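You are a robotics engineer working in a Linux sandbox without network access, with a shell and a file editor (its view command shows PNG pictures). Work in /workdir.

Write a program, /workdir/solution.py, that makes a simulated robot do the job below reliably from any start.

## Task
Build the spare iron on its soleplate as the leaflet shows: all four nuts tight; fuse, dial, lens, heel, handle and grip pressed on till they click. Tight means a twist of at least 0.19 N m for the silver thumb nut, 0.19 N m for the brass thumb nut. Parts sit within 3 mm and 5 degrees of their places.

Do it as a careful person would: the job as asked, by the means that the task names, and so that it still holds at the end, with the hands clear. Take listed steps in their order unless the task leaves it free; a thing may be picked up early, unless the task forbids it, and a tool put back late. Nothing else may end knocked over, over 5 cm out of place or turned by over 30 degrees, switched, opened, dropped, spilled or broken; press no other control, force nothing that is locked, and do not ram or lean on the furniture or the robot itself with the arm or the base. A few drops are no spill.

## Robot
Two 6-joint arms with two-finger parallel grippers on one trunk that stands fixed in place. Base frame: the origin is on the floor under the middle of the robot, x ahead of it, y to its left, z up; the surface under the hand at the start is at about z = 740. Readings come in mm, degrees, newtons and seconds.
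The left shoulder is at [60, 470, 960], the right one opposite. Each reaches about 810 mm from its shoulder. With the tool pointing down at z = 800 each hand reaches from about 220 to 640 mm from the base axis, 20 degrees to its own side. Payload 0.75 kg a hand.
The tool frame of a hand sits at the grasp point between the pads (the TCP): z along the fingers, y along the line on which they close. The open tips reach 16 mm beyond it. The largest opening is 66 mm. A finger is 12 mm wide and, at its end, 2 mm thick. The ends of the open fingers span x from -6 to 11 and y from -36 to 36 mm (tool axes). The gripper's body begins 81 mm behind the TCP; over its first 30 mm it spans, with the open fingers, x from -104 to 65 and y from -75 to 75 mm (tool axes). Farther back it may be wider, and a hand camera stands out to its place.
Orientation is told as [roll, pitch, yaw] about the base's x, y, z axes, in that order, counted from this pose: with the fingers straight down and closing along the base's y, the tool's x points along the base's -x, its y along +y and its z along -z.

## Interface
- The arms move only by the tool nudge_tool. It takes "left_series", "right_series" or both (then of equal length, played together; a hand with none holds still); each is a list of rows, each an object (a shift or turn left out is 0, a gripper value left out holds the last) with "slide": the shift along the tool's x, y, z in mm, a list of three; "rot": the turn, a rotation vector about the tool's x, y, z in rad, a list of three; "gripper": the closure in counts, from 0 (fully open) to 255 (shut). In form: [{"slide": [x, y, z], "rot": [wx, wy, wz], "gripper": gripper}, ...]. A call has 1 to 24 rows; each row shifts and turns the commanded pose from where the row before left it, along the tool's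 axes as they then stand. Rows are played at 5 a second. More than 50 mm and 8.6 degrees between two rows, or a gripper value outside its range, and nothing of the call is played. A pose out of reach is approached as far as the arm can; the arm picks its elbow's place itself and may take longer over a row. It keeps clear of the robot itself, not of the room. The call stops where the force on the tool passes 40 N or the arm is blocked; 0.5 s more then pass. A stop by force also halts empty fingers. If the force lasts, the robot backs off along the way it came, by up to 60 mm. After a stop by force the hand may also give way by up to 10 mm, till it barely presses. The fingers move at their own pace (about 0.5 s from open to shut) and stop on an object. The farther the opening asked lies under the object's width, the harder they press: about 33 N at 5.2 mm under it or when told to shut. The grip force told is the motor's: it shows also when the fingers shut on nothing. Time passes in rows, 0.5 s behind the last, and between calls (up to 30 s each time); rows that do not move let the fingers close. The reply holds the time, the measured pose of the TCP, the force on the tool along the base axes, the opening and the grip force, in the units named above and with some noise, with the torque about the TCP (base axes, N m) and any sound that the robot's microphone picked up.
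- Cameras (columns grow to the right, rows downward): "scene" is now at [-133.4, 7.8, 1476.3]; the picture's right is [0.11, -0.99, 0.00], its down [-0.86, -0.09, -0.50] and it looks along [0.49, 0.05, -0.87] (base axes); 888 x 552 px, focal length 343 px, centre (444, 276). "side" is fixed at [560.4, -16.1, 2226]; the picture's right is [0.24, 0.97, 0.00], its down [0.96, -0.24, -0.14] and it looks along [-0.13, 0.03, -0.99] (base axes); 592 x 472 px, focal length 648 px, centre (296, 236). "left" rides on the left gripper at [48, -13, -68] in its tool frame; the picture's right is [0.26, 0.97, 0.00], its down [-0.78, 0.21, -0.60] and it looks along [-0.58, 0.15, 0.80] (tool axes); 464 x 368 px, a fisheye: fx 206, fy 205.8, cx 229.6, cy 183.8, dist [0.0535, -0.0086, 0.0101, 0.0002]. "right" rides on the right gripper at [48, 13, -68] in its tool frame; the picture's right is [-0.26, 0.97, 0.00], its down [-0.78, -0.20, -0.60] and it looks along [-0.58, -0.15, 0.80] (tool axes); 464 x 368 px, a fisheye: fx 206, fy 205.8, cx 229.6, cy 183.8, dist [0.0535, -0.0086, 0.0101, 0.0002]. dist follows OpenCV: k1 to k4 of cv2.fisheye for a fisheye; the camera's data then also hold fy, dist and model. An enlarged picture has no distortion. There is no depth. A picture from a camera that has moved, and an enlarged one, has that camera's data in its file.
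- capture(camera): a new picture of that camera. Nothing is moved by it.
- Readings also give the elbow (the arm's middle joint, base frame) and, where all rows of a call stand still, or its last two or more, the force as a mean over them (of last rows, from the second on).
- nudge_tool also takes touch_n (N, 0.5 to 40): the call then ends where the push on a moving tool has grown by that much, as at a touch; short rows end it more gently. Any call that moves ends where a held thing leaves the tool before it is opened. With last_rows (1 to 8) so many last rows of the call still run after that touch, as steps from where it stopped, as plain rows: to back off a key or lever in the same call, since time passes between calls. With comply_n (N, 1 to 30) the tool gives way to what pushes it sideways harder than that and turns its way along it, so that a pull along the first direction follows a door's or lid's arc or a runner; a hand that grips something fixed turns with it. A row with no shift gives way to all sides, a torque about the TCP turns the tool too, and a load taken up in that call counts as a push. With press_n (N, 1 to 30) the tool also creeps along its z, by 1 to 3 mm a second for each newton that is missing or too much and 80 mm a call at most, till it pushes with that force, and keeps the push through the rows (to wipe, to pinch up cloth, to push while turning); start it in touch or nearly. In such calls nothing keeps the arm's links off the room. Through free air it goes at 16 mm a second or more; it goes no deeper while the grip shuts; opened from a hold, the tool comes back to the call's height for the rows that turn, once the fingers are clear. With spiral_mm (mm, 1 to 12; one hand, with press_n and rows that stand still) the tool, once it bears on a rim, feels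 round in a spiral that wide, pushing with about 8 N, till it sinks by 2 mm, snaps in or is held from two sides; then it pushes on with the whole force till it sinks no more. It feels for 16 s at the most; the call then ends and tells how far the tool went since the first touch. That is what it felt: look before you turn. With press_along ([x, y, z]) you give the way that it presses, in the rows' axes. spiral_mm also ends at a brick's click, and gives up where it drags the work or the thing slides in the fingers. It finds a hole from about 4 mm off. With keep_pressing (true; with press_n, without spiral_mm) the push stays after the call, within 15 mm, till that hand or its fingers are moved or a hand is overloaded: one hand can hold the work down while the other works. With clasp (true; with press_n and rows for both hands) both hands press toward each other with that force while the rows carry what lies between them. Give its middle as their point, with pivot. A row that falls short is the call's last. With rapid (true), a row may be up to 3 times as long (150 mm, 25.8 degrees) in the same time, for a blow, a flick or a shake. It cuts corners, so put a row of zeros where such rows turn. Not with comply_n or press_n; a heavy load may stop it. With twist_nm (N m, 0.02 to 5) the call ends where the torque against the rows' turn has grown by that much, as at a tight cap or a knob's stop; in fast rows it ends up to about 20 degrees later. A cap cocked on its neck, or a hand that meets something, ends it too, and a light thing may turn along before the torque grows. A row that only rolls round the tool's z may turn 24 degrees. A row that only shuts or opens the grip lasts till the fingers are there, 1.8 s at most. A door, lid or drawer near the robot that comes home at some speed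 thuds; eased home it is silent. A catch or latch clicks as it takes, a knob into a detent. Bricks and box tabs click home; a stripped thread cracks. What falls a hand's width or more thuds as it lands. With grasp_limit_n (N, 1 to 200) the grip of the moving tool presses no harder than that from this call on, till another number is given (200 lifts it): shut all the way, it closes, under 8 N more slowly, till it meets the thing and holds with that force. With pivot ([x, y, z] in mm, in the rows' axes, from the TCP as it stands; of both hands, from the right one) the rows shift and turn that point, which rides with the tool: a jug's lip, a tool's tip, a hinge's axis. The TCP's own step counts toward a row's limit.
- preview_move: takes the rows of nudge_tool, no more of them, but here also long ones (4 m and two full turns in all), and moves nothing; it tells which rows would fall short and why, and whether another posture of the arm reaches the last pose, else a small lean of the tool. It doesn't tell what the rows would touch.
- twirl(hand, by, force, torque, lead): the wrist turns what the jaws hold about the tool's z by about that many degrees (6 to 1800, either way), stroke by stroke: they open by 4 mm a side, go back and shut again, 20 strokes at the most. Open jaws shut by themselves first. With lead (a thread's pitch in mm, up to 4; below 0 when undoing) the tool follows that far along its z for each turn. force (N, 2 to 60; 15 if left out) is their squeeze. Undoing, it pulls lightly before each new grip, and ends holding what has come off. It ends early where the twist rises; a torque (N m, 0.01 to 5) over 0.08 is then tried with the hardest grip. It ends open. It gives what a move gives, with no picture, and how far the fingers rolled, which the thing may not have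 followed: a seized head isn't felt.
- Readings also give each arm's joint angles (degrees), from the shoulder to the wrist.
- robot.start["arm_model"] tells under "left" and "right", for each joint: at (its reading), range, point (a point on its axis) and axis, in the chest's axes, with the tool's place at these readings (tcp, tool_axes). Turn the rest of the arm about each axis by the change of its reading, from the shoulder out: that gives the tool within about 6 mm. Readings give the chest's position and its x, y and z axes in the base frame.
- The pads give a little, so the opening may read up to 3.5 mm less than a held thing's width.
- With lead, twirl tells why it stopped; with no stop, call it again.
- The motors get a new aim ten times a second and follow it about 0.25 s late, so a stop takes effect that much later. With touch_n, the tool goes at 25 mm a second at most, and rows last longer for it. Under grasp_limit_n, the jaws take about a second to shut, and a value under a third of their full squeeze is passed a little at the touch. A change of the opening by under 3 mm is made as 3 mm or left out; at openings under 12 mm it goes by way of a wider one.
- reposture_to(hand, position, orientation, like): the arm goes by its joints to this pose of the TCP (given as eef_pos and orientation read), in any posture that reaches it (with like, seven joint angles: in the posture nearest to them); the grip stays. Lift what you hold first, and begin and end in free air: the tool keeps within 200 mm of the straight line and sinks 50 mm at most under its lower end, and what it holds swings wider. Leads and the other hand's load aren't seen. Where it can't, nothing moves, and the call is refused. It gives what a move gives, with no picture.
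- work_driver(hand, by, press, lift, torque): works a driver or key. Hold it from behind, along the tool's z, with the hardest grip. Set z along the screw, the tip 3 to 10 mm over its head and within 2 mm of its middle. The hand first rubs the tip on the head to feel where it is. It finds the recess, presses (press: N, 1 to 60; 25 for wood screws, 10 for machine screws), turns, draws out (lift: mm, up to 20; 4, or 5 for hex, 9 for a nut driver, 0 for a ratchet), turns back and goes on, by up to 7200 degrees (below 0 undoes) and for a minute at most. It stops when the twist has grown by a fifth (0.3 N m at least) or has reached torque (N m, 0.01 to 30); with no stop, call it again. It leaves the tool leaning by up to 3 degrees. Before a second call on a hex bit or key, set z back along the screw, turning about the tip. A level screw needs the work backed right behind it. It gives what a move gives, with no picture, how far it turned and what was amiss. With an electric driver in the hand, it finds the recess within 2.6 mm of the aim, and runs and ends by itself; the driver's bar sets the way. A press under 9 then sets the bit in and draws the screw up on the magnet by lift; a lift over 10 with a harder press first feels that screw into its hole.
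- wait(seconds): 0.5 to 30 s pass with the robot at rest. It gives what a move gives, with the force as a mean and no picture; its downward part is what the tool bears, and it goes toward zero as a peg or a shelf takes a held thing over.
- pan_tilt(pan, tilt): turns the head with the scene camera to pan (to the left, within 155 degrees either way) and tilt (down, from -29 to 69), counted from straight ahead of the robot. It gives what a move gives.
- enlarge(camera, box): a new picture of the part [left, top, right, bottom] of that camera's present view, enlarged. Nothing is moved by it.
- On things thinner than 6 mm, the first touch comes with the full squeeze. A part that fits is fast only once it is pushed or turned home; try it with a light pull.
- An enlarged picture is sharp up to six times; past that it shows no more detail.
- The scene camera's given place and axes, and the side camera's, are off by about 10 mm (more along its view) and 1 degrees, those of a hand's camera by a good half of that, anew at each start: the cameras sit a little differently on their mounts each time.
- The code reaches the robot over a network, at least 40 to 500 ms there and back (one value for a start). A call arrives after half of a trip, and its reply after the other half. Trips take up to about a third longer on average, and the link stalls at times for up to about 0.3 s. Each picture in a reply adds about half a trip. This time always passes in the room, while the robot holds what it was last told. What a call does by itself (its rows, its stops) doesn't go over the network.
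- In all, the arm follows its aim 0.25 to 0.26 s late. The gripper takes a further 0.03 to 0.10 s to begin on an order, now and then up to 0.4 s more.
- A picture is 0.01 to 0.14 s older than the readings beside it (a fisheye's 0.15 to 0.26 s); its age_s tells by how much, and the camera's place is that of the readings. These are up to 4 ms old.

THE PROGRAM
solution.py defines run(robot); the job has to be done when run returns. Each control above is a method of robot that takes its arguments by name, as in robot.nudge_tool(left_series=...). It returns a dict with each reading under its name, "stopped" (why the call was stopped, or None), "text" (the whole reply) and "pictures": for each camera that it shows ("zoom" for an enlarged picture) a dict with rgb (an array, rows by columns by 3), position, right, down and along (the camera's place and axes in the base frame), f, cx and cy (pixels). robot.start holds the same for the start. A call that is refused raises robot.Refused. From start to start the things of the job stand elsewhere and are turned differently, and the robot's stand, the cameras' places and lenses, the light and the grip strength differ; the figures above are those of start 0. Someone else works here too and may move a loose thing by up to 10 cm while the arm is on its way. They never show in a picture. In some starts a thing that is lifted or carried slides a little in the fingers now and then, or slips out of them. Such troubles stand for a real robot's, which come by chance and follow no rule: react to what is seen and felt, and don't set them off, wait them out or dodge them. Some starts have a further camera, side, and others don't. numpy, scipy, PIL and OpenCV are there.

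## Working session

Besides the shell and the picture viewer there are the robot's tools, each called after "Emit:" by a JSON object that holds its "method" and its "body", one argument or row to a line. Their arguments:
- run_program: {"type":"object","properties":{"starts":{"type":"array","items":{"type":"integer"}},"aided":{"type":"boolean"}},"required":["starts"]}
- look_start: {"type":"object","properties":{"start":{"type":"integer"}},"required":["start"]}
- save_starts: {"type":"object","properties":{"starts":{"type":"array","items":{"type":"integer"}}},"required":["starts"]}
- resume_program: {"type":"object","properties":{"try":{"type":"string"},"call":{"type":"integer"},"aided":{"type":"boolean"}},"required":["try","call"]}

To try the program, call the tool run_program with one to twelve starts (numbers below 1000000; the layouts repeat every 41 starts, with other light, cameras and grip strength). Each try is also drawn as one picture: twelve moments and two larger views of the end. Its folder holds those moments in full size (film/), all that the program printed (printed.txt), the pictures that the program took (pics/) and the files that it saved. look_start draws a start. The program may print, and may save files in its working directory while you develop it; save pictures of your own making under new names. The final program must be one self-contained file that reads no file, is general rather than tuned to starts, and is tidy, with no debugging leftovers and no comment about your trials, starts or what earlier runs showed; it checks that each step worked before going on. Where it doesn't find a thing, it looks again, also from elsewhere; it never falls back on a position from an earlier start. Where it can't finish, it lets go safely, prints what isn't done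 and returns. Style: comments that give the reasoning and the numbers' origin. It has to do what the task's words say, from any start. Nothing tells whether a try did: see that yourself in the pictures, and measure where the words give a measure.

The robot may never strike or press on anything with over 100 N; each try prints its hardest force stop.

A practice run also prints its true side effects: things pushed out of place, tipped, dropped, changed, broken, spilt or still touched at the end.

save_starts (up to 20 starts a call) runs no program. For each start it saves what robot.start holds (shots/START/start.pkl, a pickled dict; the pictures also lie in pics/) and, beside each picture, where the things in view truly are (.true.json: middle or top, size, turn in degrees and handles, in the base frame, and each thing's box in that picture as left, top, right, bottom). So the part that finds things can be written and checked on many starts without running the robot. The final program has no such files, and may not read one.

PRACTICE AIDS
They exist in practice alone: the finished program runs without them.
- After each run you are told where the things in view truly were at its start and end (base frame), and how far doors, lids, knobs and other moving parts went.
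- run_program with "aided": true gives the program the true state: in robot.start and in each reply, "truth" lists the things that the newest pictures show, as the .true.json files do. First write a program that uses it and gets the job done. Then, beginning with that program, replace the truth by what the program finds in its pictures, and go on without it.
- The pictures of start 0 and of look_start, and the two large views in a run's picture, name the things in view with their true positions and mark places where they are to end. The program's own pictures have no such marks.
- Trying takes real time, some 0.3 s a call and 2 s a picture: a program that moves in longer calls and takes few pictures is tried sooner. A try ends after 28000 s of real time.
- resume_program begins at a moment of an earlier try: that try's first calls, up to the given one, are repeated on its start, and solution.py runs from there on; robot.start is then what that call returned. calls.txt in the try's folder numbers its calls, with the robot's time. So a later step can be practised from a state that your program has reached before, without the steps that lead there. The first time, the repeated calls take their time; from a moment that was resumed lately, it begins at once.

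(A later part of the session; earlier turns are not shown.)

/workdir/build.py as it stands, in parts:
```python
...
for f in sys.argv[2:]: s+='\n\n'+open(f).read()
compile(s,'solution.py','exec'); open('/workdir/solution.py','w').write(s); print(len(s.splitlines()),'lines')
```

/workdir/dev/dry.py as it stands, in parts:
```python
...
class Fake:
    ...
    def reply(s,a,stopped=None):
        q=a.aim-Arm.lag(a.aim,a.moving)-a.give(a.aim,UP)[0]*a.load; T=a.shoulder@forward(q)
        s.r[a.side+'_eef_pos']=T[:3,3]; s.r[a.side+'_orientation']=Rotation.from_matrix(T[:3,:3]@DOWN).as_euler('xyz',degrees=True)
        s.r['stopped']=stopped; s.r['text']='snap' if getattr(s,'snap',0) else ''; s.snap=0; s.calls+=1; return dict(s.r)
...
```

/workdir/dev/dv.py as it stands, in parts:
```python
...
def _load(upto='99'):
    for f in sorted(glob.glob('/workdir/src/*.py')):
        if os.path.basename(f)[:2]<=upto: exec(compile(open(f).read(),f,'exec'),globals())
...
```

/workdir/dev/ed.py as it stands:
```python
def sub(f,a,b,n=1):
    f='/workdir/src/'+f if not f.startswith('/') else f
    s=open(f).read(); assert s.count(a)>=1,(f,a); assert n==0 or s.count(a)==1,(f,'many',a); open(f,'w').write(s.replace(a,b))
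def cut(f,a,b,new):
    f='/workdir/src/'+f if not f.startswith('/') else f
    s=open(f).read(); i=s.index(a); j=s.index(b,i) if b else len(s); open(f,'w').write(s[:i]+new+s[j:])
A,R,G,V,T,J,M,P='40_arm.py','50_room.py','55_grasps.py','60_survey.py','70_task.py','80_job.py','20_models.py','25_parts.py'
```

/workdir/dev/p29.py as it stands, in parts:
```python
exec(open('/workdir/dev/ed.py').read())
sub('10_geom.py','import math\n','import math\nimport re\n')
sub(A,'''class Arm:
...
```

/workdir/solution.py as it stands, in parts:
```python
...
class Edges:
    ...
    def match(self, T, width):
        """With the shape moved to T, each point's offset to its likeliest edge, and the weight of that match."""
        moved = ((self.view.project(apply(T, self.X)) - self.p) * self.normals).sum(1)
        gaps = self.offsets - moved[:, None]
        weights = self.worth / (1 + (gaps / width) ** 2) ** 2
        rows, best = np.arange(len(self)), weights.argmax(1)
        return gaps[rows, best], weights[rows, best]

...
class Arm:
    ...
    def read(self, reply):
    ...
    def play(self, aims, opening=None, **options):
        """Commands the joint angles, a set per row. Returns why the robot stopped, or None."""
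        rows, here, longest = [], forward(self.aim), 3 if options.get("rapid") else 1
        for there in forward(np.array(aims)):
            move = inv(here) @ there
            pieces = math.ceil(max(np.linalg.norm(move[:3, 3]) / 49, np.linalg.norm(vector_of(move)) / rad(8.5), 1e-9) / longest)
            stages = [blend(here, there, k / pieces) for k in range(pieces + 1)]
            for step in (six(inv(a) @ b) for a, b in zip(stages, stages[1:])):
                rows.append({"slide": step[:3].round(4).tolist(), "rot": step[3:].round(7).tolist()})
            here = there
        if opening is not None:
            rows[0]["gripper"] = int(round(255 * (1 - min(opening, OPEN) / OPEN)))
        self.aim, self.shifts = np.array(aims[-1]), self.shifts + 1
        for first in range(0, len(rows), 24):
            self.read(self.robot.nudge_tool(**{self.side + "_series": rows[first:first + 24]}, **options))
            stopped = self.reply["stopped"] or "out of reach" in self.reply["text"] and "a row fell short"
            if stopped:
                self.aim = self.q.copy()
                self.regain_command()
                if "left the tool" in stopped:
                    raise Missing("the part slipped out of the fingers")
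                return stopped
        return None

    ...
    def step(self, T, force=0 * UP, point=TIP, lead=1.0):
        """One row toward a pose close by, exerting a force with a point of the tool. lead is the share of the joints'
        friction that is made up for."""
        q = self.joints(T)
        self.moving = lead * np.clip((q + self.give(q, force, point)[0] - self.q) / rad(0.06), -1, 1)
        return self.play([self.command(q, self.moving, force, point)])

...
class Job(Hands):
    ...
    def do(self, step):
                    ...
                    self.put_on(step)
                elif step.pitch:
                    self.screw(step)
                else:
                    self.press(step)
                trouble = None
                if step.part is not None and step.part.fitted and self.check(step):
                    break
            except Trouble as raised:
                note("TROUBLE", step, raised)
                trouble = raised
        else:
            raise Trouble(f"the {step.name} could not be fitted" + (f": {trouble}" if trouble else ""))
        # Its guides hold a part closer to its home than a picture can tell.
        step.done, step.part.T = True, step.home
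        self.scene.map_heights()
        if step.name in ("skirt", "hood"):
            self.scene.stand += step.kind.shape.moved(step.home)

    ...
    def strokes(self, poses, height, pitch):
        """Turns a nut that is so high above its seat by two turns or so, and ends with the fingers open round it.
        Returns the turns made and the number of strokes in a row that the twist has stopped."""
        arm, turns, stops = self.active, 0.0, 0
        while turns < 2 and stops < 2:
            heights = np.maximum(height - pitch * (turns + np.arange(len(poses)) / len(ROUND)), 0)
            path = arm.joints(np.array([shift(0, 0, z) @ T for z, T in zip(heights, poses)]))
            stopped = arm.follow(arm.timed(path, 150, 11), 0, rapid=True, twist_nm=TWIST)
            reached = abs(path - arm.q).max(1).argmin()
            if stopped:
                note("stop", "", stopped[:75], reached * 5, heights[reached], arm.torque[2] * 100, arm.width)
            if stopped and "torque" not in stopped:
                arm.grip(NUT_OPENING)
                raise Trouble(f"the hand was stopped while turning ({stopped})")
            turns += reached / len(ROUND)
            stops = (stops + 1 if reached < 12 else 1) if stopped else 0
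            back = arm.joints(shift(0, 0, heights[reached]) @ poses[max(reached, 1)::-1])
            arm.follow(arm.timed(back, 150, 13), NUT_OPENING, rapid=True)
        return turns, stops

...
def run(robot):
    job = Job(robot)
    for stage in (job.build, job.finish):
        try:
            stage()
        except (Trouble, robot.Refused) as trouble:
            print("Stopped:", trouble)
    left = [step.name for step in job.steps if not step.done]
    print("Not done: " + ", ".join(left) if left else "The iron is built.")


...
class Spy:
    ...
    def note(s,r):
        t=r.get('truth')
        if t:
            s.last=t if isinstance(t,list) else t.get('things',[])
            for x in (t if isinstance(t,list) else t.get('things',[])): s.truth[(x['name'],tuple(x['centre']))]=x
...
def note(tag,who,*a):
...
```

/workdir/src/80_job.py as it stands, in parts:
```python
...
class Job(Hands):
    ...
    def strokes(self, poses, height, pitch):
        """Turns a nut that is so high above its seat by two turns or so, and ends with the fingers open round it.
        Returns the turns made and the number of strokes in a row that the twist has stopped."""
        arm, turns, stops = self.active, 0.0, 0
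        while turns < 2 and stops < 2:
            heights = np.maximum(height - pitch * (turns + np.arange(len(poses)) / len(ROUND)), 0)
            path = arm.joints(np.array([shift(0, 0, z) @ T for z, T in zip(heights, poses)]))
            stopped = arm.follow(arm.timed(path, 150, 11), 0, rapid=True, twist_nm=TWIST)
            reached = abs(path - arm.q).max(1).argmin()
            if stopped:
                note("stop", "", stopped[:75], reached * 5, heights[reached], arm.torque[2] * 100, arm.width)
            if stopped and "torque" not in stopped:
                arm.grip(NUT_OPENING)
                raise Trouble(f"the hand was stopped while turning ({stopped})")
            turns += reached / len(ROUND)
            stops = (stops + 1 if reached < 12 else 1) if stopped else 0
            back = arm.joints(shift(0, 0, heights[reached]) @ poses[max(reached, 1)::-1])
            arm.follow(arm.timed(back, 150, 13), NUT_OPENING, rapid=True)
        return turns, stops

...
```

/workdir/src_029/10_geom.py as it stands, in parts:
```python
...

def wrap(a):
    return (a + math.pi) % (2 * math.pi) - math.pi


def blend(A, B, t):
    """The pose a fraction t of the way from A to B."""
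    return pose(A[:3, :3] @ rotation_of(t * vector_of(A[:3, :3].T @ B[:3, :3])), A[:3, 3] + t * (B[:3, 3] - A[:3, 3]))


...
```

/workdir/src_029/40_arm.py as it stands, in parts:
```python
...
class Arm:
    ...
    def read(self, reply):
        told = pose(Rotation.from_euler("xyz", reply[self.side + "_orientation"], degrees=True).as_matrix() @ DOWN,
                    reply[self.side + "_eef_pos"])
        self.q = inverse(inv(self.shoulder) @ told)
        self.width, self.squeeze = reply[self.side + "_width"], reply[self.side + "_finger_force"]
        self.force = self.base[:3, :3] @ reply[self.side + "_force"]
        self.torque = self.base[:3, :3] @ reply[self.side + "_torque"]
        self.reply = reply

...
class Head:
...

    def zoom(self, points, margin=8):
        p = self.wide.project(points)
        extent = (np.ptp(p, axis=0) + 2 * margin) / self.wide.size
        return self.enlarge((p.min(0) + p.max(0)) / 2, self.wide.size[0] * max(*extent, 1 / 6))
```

```bash
cd /workdir && cat src/30_vision.py
```

```text
# ---------------------------------------------------------------------------------------------------------------------
# Fitting models to pictures
# ---------------------------------------------------------------------------------------------------------------------

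def chroma(colours):
    """Red less green and blue less green as shares of the brightness. Shade changes them little."""
    return 3 * (colours[..., ::2] - colours[..., 1:2]) / (colours.sum(-1, keepdims=True) + 12)


def white_balance(rgb):
    """Gains that make the table, the wall and the leaflet grey: they fill most of any wide picture."""
    colours = rgb[::3, ::3, :3].reshape(-1, 3).astype(np.float32)
    colours = colours[(colours.min(1) > 70) & (colours.max(1) < 245)]
    tints, cast = chroma(colours), np.zeros(2)
    for width in (0.15, 0.08, 0.04, 0.03):
        weights = np.exp(-((tints - cast) ** 2).sum(1) / (2 * width ** 2)) + 1e-12
        cast = weights @ tints / weights.sum()
    return np.array([1 / (1 + cast[0]), 1, 1 / (1 + cast[1])], np.float32)


def likeness(colours, paint):
    """From 0 to 1, how well colours suit a paint. Shade deepens a tint by up to 60 %, a sheen pales it by a third."""
    tint, own = chroma(colours), paint[..., :2]
    depth = np.clip((tint * own).sum(-1) / ((own * own).sum(-1) + 1e-9), 0.67, 1.6)
    level = colours.max(-1)
    off = ((tint - depth[..., None] * own) ** 2).sum(-1) / (paint[..., 2] + 2 / (level + 5)) ** 2
    off = off + (np.maximum(paint[..., 3] - level, 0) / 12) ** 2 + (np.maximum(level - paint[..., 4], 0) / 20) ** 2
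    return 1 / (1 + (off / 2) ** 2)


class View:
    """A picture with its camera. The pose T (camera to world) starts as given and is corrected by what is seen."""

    def __init__(self, picture, gains=None):
        self.rgb = np.ascontiguousarray(picture["rgb"][..., :3])
        u, _, vt = np.linalg.svd(np.column_stack([picture["right"], picture["down"], picture["along"]]))
        self.T = pose(u @ vt, picture["position"])
        self.f = np.array([picture["f"], picture.get("fy", picture["f"])], float)
        self.centre = np.array([picture["cx"], picture["cy"]], float) - 0.5  # to the middles of pixels
        self.dist = picture["dist"] if picture.get("model") == "fisheye" else None
        self.size = np.array(self.rgb.shape[1::-1])
        self.gains = white_balance(self.rgb) if gains is None else gains
        self.maps, self.novel = {}, None  # novel, if set, weighs each pixel's edges

    def smooth(self):
        return cv2.GaussianBlur(self.rgb * self.gains, (0, 0), 0.8)

    def pixels(self, P):
        """Pixels of points given in the camera's axes."""
        if self.dist is None:
            return P[..., :2] / np.maximum(P[..., 2:], 1e-3) * self.f + self.centre
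        r = np.maximum(np.hypot(P[..., 0], P[..., 1]), 1e-9)
        a = np.arctan2(r, P[..., 2])
        k, s = self.dist, a * a
        bent = a * (1 + s * (k[0] + s * (k[1] + s * (k[2] + s * k[3]))))
        return P[..., :2] * (bent / r)[..., None] * self.f + self.centre

    def project(self, points):
        return self.pixels(apply(inv(self.T), points))

    def rays(self, pixels):
        """World directions through pixels."""
        p = (np.asarray(pixels, float) - self.centre) / self.f
        if self.dist is None:
            return unit(np.concatenate([p, np.ones_like(p[..., :1])], -1)) @ self.T[:3, :3].T
        r = np.maximum(np.linalg.norm(p, axis=-1, keepdims=True), 1e-9)
        a, k = r, self.dist
        for _ in range(8):
            s = a * a
            a = r / (1 + s * (k[0] + s * (k[1] + s * (k[2] + s * k[3]))))
        return np.concatenate([p / r * np.sin(a), np.cos(a)], -1) @ self.T[:3, :3].T

    def on_level(self, pixels, z):
        """Where the rays through pixels meet the level z."""
        d = self.rays(pixels)
        return self.T[:3, 3] + d * ((z - self.T[2, 3]) / np.minimum(d[..., 2:], -1e-3))

    def inside(self, pixels, margin=3):
        ok = ((pixels > margin) & (pixels < self.size - 1 - margin)).all(-1)
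        if self.dist is not None:  # the fisheye's picture ends in a circle
            ok &= np.linalg.norm(pixels - self.centre, axis=-1) < 232 - margin
        return ok

    def colours(self, pixels):
        p = np.asarray(pixels, np.float32)
        found = cv2.remap(self.smooth, p.reshape(len(p), -1, 2), None, cv2.INTER_LINEAR, borderMode=cv2.BORDER_REPLICATE)
        return found.reshape(*p.shape[:-1], 3)

    def edge_map(self, blur, stride):
        """The thin edges, blurred. An outline that lies along an edge scores about 1 on it, and clutter 0 on average."""
        if (blur, stride) not in self.maps:
            rows = 100  # strip by strip, to spare memory
            edges = np.vstack([thin_edges(self.smooth[max(top - 3, 0):top + rows + 3])[min(top, 3):][:rows]
                               for top in range(0, self.size[1], rows)])
            edges *= 2.5 * blur * (1 if self.novel is None else self.novel[..., None])
            self.maps[blur, stride] = cv2.GaussianBlur(edges, (0, 0), blur)[::stride, ::stride].copy()
        return self.maps[blur, stride]


def thin_edges(colours):
    """The crests of a picture's slopes, as their worth times (cos, sin) of twice their direction."""
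    gx, gy = (cv2.Sobel(colours, cv2.CV_32F, dx, 1 - dx, scale=0.125) for dx in (1, 0))
    c, s = (gx * gx - gy * gy).mean(2), 2 * (gx * gy).mean(2)
    power = np.hypot(c, s) + 1e-6
    a = 0.5 * np.arctan2(s, c)
    y, x = np.indices(power.shape, np.float32)
    strength = edge_worth(np.sqrt(power), colours.mean(2)) / power
    for way in (1, -1):
        strength *= power >= cv2.remap(power, x + way * np.cos(a), y + way * np.sin(a), cv2.INTER_LINEAR)
    return np.dstack([c * strength, s * strength])


def edge_worth(slope, brightness):
    """0 for a slope within the grain (about 1 grey level a pixel), toward 1 for a clear edge."""
    excess = np.maximum(slope - 0.7, 0)
    return excess / (excess + 0.6 + 0.008 * brightness)


def hidden(P, triangles, slack):
    """Which of the points lie more than slack behind one of the triangles, all in the camera's axes."""
    a, b, c = triangles.transpose(1, 0, 2)
    normal = np.cross(b - a, c - a)
    level = (normal * a).sum(1)
    front = level < 0
    a, b, c, normal, level = a[front], b[front], c[front], normal[front], level[front]
    distance = np.linalg.norm(P, axis=1)
    d = (P / distance[:, None]).astype(np.float32)
    within = d @ np.cross(a, b).T.astype(np.float32) <= 0
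    within &= d @ np.cross(b, c).T.astype(np.float32) <= 0
    within &= d @ np.cross(c, a).T.astype(np.float32) <= 0
    i, j = np.nonzero(within)
    depth = level[j] / np.minimum((d[i] * normal[j]).sum(1), -1e-9)
    out = np.zeros(len(P), bool)
    out[i[depth < distance[i] - slack]] = True
    return out


def screened(view, P, screens):
    """Which of the points (camera's axes) are hidden by one of the screens, which are (shape, pose) pairs."""
    out = np.zeros(len(P), bool)
    d, to_camera = unit(P), inv(view.T)
    for screen, S in screens:
        D = to_camera @ S
        middle = apply(D, screen.middle)
        near = ~out & (np.linalg.norm(middle - d * np.maximum(d @ middle, 0)[:, None], axis=1) < screen.radius)
        if near.any():
            out[near] = hidden(P[near], apply(D, screen.triangles), 0.7)
    return out


class Edges:
    """Points spread over the edges that a view should show of a shape at pose T.

    X holds them in the shape's axes and p in pixels. The normals lie in the picture and point out of an outline.
    """

    def __init__(self, view, shape, T, screens=(), count=300):
        self.view = view
        C = inv(view.T) @ T
        toward = unit(inv(C)[:3, 3] - shape.ends.mean(1))
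        facing = np.einsum("ijk,ik->ij", shape.normals, toward)
        outline = facing[:, 0] * facing[:, 1] < 0
        chosen = np.nonzero(outline | shape.sharp & (facing.max(1) > 0))[0]
        ends = shape.ends[chosen]
        # Long edges are cut up, so that the spacing is even in the picture.
        pieces = np.ceil(np.linalg.norm(ends[:, 1] - ends[:, 0], axis=1) / 8 + 1e-6).astype(int)
        edge = np.repeat(np.arange(len(ends)), pieces)
        step = (ends[edge, 1] - ends[edge, 0]) / pieces[edge, None]
        first = ends[edge, 0] + step * (np.arange(len(edge)) - np.repeat(np.cumsum(pieces) - pieces, pieces))[:, None]
        A, B = apply(C, first), apply(C, first + step)
        a, b = view.pixels(A), view.pixels(B)
        length = np.linalg.norm(b - a, axis=1) * (view.inside(a) | view.inside(b)) * (np.minimum(A[:, 2], B[:, 2]) > 5)
        length = np.minimum(length, view.size.max())
        total = np.cumsum(length)
        n = int(min(count, length.sum() / 2))
        along = (np.arange(n) + 0.5) * length.sum() / max(n, 1)
        k = np.searchsorted(total, along)
        X = first[k] + step[k] * (1 - (total[k] - along) / length[k])[:, None]
        P = apply(C, X)
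        keep = view.inside(view.pixels(P))
        keep[keep] = ~screened(view, P[keep], [(shape, T), *screens])
        k, self.X = k[keep], X[keep]
        edge = chosen[edge[k]]
        self.outline, self.paints = outline[edge], shape.paints[edge]
        self.p = view.pixels(P[keep])
        tangents = unit(step[k])
        tangents[(np.cross(toward[edge], tangents) * shape.normals[edge].sum(1)).sum(1) < 0] *= -1
        t = unit(view.pixels(apply(C, self.X + 0.05 * tangents)) - self.p)
        self.normals = np.column_stack([t[:, 1], -t[:, 0]])

    def __len__(self):
        return len(self.X)

    def scan(self, reach):
        """Finds the picture's edges within reach pixels along each normal, and rates them."""
        s = np.arange(-reach - 3, reach + 4, dtype=np.float32)
        lines = self.p[:, None, :] + s[None, :, None] * self.normals[:, None, :]
        side = 1.5 * np.column_stack([-self.normals[:, 1], self.normals[:, 0]])[:, None, :]
        left, mid, right = (self.view.colours(lines + k * side) for k in (-1, 0, 1))
        profile = (left + mid + right) / 3
        slope = np.sqrt((((profile[:, 3:-1] - profile[:, 1:-3]) / 2) ** 2).mean(2))
        crossing = np.sqrt((((right - left)[:, 3:-3] / 3) ** 2).mean(2))  # an edge that runs another way
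        before, here, after = slope[:, :-2], slope[:, 1:-1], slope[:, 2:]
        crest = (here >= before) & (here > after) & (crossing < 0.6 * here + 0.3)
        self.offsets = s[3:-3] + 0.5 * (after - before) / np.maximum(2 * here - before - after, 1e-6) * crest
        # The camera's sharpening draws a faint second edge beside a strong one.
        strongest = cv2.dilate(np.ascontiguousarray(here, np.float32), np.ones((1, 7), np.uint8))
        worth = edge_worth(here, profile[:, 3:-3].mean(2)) * np.minimum(2 * here / (strongest + 1e-6), 1) ** 2
        # An outline has the shape's paint on its inner side, a crease on either.
        like = likeness(profile, self.paints[:, None, :].astype(np.float32))
        inner, outer = np.maximum(like[:, :-6], like[:, 1:-5]), np.maximum(like[:, 6:], like[:, 5:-1])
        suits = np.where(self.outline[:, None], inner, np.maximum(inner, outer))
        self.worth = crest * worth * (0.1 + 0.9 * suits)
        if self.view.novel is not None:
            self.worth *= cv2.remap(self.view.novel, lines[:, 3:-3].astype(np.float32), None, cv2.INTER_NEAREST)
        return self

    def match(self, T, width):
        """With the shape moved to T, each point's offset to its likeliest edge, and the weight of that match."""
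        moved = ((self.view.project(apply(T, self.X)) - self.p) * self.normals).sum(1)
        gaps = self.offsets - moved[:, None]
        weights = self.worth / (1 + (gaps / width) ** 2) ** 2
        rows, best = np.arange(len(self)), weights.argmax(1)
        return gaps[rows, best], weights[rows, best]

    def slopes(self, T, about, normals=None):
        """Pixels moved along the normals per mm of shift and per radian of turn about a point (world axes)."""
        W = apply(T, self.X)
        p = self.view.project(W + 0.01 * np.vstack([np.zeros(3), np.eye(3)])[:, None, :])
        g = ((p[1:] - p[0]) * (self.normals if normals is None else normals)).sum(2).T / 0.01
        return np.hstack([g, np.cross(W - about, g)])

    def best_shifts(self, reach, blur=1.5, stride=1, keep=1):
        """The shifts in the picture, up to reach pixels, that lay the points best on edges, as (score, shift)."""
        edges = self.view.edge_map(blur, stride)
        r, n = int(reach / stride) + 1, self.normals
        twice = np.column_stack([n[:, 0] ** 2 - n[:, 1] ** 2, 2 * n[:, 0] * n[:, 1]]).astype(np.float32)
        size = np.array(edges.shape[1::-1])
        cells = np.clip(np.round(self.p / stride).astype(int), 0, size - 1)
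        low, high = cells.min(0), cells.max(0) + 1
        stencil = np.zeros((*(high - low)[::-1], 2), np.float32)
        np.add.at(stencil, (cells[:, 1] - low[1], cells[:, 0] - low[0]), twice)
        a, b = np.maximum(low - r, 0), np.minimum(high + r, size)
        area = cv2.copyMakeBorder(np.ascontiguousarray(edges[a[1]:b[1], a[0]:b[0]]), a[1] - low[1] + r,
                                  high[1] + r - b[1], a[0] - low[0] + r, high[0] + r - b[0], cv2.BORDER_CONSTANT)
        score = cv2.matchTemplate(area, stencil, cv2.TM_CCORR) / len(self)
        found = []
        for _ in range(keep):
            y, x = np.unravel_index(score.argmax(), score.shape)
            found.append((float(score[y, x]), np.array([x - r, y - r], float) * stride))
            cv2.circle(score, (int(x), int(y)), int(3 * blur / stride) + 2, -1.0, -1)
        return found


def nudged(T, step, about):
    return shift(step[:3]) @ turn(step[3:], about) @ T


def doubt(shifts, turns, axes=None):
    """The covariance of a pose from its spreads (mm, degrees) along and about the given axes, else the world's."""
    spreads = np.concatenate([np.broadcast_to(shifts, 3), np.radians(np.broadcast_to(turns, 3))])
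    A = np.kron(np.eye(2), np.eye(3) if axes is None else axes[:3, :3]) * spreads
    return A @ A.T


class Fit:
    """A fitted pose T, with the share of the model's edges that the picture bears out, the number of points looked at,
    the step from the prior pose and the information that the picture gave (shift of the shape's middle, turn)."""

    def __init__(self, T, support=0.0, count=0, step=np.zeros(6), information=np.zeros((6, 6)), surprise=0.0):
        self.T, self.support, self.count = T, support, count
        self.step, self.information, self.surprise = step, information, surprise
        self.evidence = 0.0  # from the part's spots, if they were looked for
        # Each point that is borne out speaks for the pose, each one that is not against it.
        self.merit = (support - 0.2) * min(count, 400) ** 0.5 - 0.04 * surprise


def fit(views, shape, T, covariance, screens=(), reaches=(8, 4, 3), count=300, prior=None):
    """Moves a shape till its edges lie on those of the pictures. The covariance (about the shape's middle) says how
    far it is likely to be from the prior pose, which is the first guess unless given."""
    prior = T if prior is None else prior
    stiffness = np.linalg.inv(covariance)

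    def off_prior():
        return np.concatenate([apply(T, shape.middle) - apply(prior, shape.middle), vector_of(T @ inv(prior))])

    for reach in reaches:
        looks = [edges.scan(reach) for edges in (Edges(view, shape, T, screens, count) for view in views) if len(edges)]
        if not looks:
            return Fit(T)
        slopes = [edges.slopes(T, apply(T, shape.middle)) for edges in looks]
        for width in np.geomspace(reach * 0.8, max(reach * 0.3, 1.0), 4):
            H, b = np.zeros((6, 6)), np.zeros(6)
            for edges, J in zip(looks, slopes):
                gap, weight = edges.match(T, width)
                weight = weight * 0.25 / max(width / 2, 1) ** 2  # neighbours share their errors: four count as one
                H += J.T @ (J * weight[:, None])
                b += J.T @ (gap * weight)
            T = nudged(T, np.linalg.solve(H + stiffness, b - stiffness @ off_prior()), apply(T, shape.middle))
    weights = np.concatenate([edges.match(T, 2.5)[1] for edges in looks])
    step = off_prior()
    return Fit(T, float(weights.mean()), len(weights), step, H, float(step @ stiffness @ step))


def locate(views, shape, T, covariance, screens=(), tries=6, enough=0.55, count=300):
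    """Like fit, for a pose too uncertain to be fitted at once: the outline is first slid over the first picture, from
    the prior pose and then from poses drawn from its covariance, till one fit is good enough."""
    view, middle, draws = views[0], apply(T, shape.middle), np.random.default_rng(0)
    best = fit(views, shape, T, covariance, screens, count=count)
    for attempt in range(tries):
        if best.support >= enough and best.surprise < 20:
            break
        guess = nudged(T, draws.multivariate_normal(np.zeros(6), covariance), middle) if attempt else T
        edges = Edges(view, shape, guess, screens, count)
        if len(edges) < 12:
            continue
        about = apply(guess, shape.middle)
        J = np.array([edges.slopes(guess, about, axis).mean(0) for axis in np.eye(2)])
        spread = J @ covariance @ J.T
        reach = min(3.5 * math.sqrt(np.trace(spread)) + 3, 160)
        for _, slid in edges.best_shifts(reach, *((3.0, 2) if reach > 30 else (1.5, 1)), keep=2):
            start = nudged(guess, covariance @ J.T @ np.linalg.solve(spread + 0.01 * np.eye(2), slid), about)
            found = fit(views, shape, start, covariance, screens, (12, 7, 4, 3), count, prior=T)
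            best = max(best, found, key=lambda candidate: candidate.merit)
    return best
```

```bash
cd /workdir && export OMP_NUM_THREADS=1 OPENBLAS_NUM_THREADS=1 && python3 - <<'E'
exec(open('dev/ed.py').read())
sub(J,'''            except Trouble as raised:
                note("TROUBLE", step, raised)
''','''            except (Trouble, self.ear.Refused) as raised:
                note("TROUBLE", step, raised)
                print(f"At the {step.name}: {raised}.")
''')
sub(J,'''        except (Trouble, robot.Refused) as trouble:
            print("Stopped:", trouble)''','''        except Exception as trouble:  # whatever went wrong, the hands still have to let go and get clear
            print(f"Stopped: {trouble}.")''')
E
cat > final.py <<'E'
# final.py: builds the tidy solution.py from src/*, without the development notes
import glob,re,ast,collections
s=''.join(open(f).read() for f in sorted(glob.glob('/workdir/src/*.py')))
s=s.replace('''            if stopped:
                note("stop"''','''                note("stop"''')
s=''.join(l for l in s.splitlines(True) if not re.match(r'\s*note\(',l) and '# DEV' not in l)
assert 'note(' not in s
tree=ast.parse(s); open('/workdir/solution.py','w').write(s); print(len(s.splitlines()),'lines; longest',max(map(len,s.splitlines())))
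uses=collections.Counter(re.findall(r'\w+',s))
for n in ast.walk(tree):
    if isinstance(n,(ast.FunctionDef,ast.ClassDef)) and uses[n.name]<2 and not n.name.startswith('__'): print('unused def',n.name)
    if isinstance(n,ast.FunctionDef):
        st=[x.id for x in ast.walk(n) if isinstance(x,ast.Name) and isinstance(x.ctx,ast.Store)]+[a.arg for a in n.args.args]
        ld={x.id for x in ast.walk(n) if isinstance(x,ast.Name) and isinstance(x.ctx,ast.Load)}
        for v in set(st)-ld-{'_','self'}: print('unused var',n.name,v)
loads={x.id for x in ast.walk(tree) if isinstance(x,ast.Name) and isinstance(x.ctx,ast.Load)}; attrs={x.attr for x in ast.walk(tree) if isinstance(x,ast.Attribute) and isinstance(x.ctx,ast.Load)}
for n in ast.walk(tree):
    if isinstance(n,ast.Attribute) and isinstance(n.ctx,ast.Store) and n.attr not in attrs: print('unused attr',n.attr)
    if isinstance(n,(ast.FunctionDef,ast.ClassDef)) and n.name not in loads|attrs and not n.name.startswith('__'): print('uncalled',n.name)
for n in tree.body:
    if isinstance(n,ast.Assign):
        for x in ast.walk(n.targets[0]):
            if isinstance(x,ast.Name) and isinstance(x.ctx,ast.Store) and x.id not in loads: print('unused const',x.id)
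E
python3 final.py; grep -n "head.zoom\|\.zoom(" solution.py; grep -n -i "start \|trial\|run \|earlier\|truth\|layout" solution.py | grep "#\|\"\"\"" | head -20; python3 -m pyflakes solution.py 2>&1 | head
```

```text
2844 lines; longest 136
unused def wrap
uncalled wrap
uncalled run
unused attr torque
2140:        views = [arm.zoom(points, margin), arm.look()]
2280:        self.check_hold([arm.zoom(self.held_points())])
1100:        the aim, moved toward where it did so: half the way only, since the motors run ahead of the part."""
1646:    """The hand's poses at the start and the end of a shove, or None. room holds the part, and others does not."""
1661:    """The first of up to four shoves that best bring a part within reach: the hand's poses at its start and end, and
1873:        # edges that run in several directions, unlike those of a shadow.
1888:        """From 0 to 0.7, how strongly edges that stand out from the picture's grain run in several directions."""
python3.13: No module named pyflakes
```

```bash
cd /workdir && python3 - <<'E'
exec(open('dev/ed.py').read())
cut('10_geom.py','def wrap(a):','def blend','')
cut(A,'''
    def zoom(self, points, margin=8):''',None,'')
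sub(A,'''        self.torque = self.base[:3, :3] @ reply[self.side + "_torque"]
''','')
sub(J,'arm.torque[2] * 100, ','')
E
python3 final.py; tail -5 src/40_arm.py; for d in runs/029_start*; do echo $d $(stat -c '%w' $d/notes.txt | cut -c12-19) $(stat -c '%y' $d/notes.txt | cut -c12-19) $(tail -1 $d/printed.txt | grep -o "cpu.*"); done; free -m; cat /sys/fs/cgroup/memory.max /sys/fs/cgroup/memory.peak /sys/fs/cgroup/memory.events 2>/dev/null
```

```text
2834 lines; longest 136
uncalled run
        low = np.clip(middle - size / 2, 0, self.wide.size - size)
        reply = self.robot.enlarge(camera="scene", box=[int(b) for b in (*low, *(low + size))])
        view = View(reply["pictures"]["zoom"], self.wide.gains)
        view.T = self.wide.T
        return view
runs/029_start46 13:28:44 14:36:18 cpu 99 mem 332
runs/029_start48 13:29:19 14:36:31 cpu 164 mem 363
runs/029_start52 13:28:42 14:44:48 cpu 288 mem 352
runs/029_start63 13:28:05 14:39:20 cpu 83 mem 388
runs/029_start65 13:29:26 14:42:57 cpu 82 mem 389
runs/029_start68 13:28:05 14:37:19 cpu 98 mem 332
runs/029_start71 13:28:03 15:14:52 cpu 496 mem 445
runs/029_start73 13:28:40 14:29:30 cpu 78 mem 339
runs/029_start74 13:28:44 14:43:11 cpu 104 mem 388
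runs/029_start76 13:29:24 14:53:51 cpu 94 mem 332
runs/029_start78 13:29:25 15:00:03 cpu 98 mem 406
runs/029_start80 13:28:05 14:41:38 cpu 113 mem 388
               total        used        free      shared  buff/cache   available
Mem:            3984         430        3223          13         626        3554
Swap:              0           0           0
```

```bash
cd /workdir && python3 - <<'E'
import glob,collections
c=collections.defaultdict(list)
for f in glob.glob('runs/*_start*/printed.txt'):
    t=open(f).read(); r,s=f.split('/')[1].split('_start')
    if 'grip:' in t and 'eleme:' in t and 'skirt:' in t and int(r)>=24: c[int(s)%41].append(r+':'+s)
print(sorted(c.items())); print([l for l in range(41) if l not in c])
print(sorted({int(f.split('start')[-1]) for f in glob.glob('runs/*_start*')}))
E
sed -n '/^def run/,$p' solution.py; cp solution.py final_B.py
```

```text
[(1, ['028:42']), (4, ['028:45']), (5, ['029:46', '026:5']), (7, ['029:48', '026:7']), (8, ['028:49']), (10, ['028:51']), (11, ['026:11']), (12, ['028:53']), (14, ['028:55']), (16, ['028:57']), (17, ['028:58']), (18, ['028:59']), (19, ['026:19']), (20, ['028:61']), (22, ['029:63']), (24, ['029:65']), (27, ['029:68']), (30, ['026:30']), (32, ['029:73']), (33, ['029:74', '026:33']), (35, ['024:35', '029:76']), (37, ['029:78']), (39, ['029:80'])]
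[0, 2, 3, 6, 9, 13, 15, 21, 23, 25, 26, 28, 29, 31, 34, 36, 38, 40]
[0, 1, 2, 3, 4, 5, 6, 7, 8, 9, 10, 11, 12, 13, 14, 15, 16, 17, 18, 19, 20, 21, 22, 23, 24, 25, 26, 27, 28, 29, 30, 31, 32, 33, 34, 35, 36, 37, 38, 39, 42, 45, 46, 47, 48, 49, 51, 52, 53, 55, 56, 57, 58, 59, 61, 63, 65, 68, 71, 73, 74, 76, 78, 80, 93, 134]
def run(robot):
    job = Job(robot)
    for stage in (job.build, job.finish):
        try:
            stage()
        except Exception as trouble:  # whatever went wrong, the hands still have to let go and get clear
            print(f"Stopped: {trouble}.")
    left = [step.name for step in job.steps if not step.done]
    print("Not done: " + ", ".join(left) if left else "The iron is built.")
```

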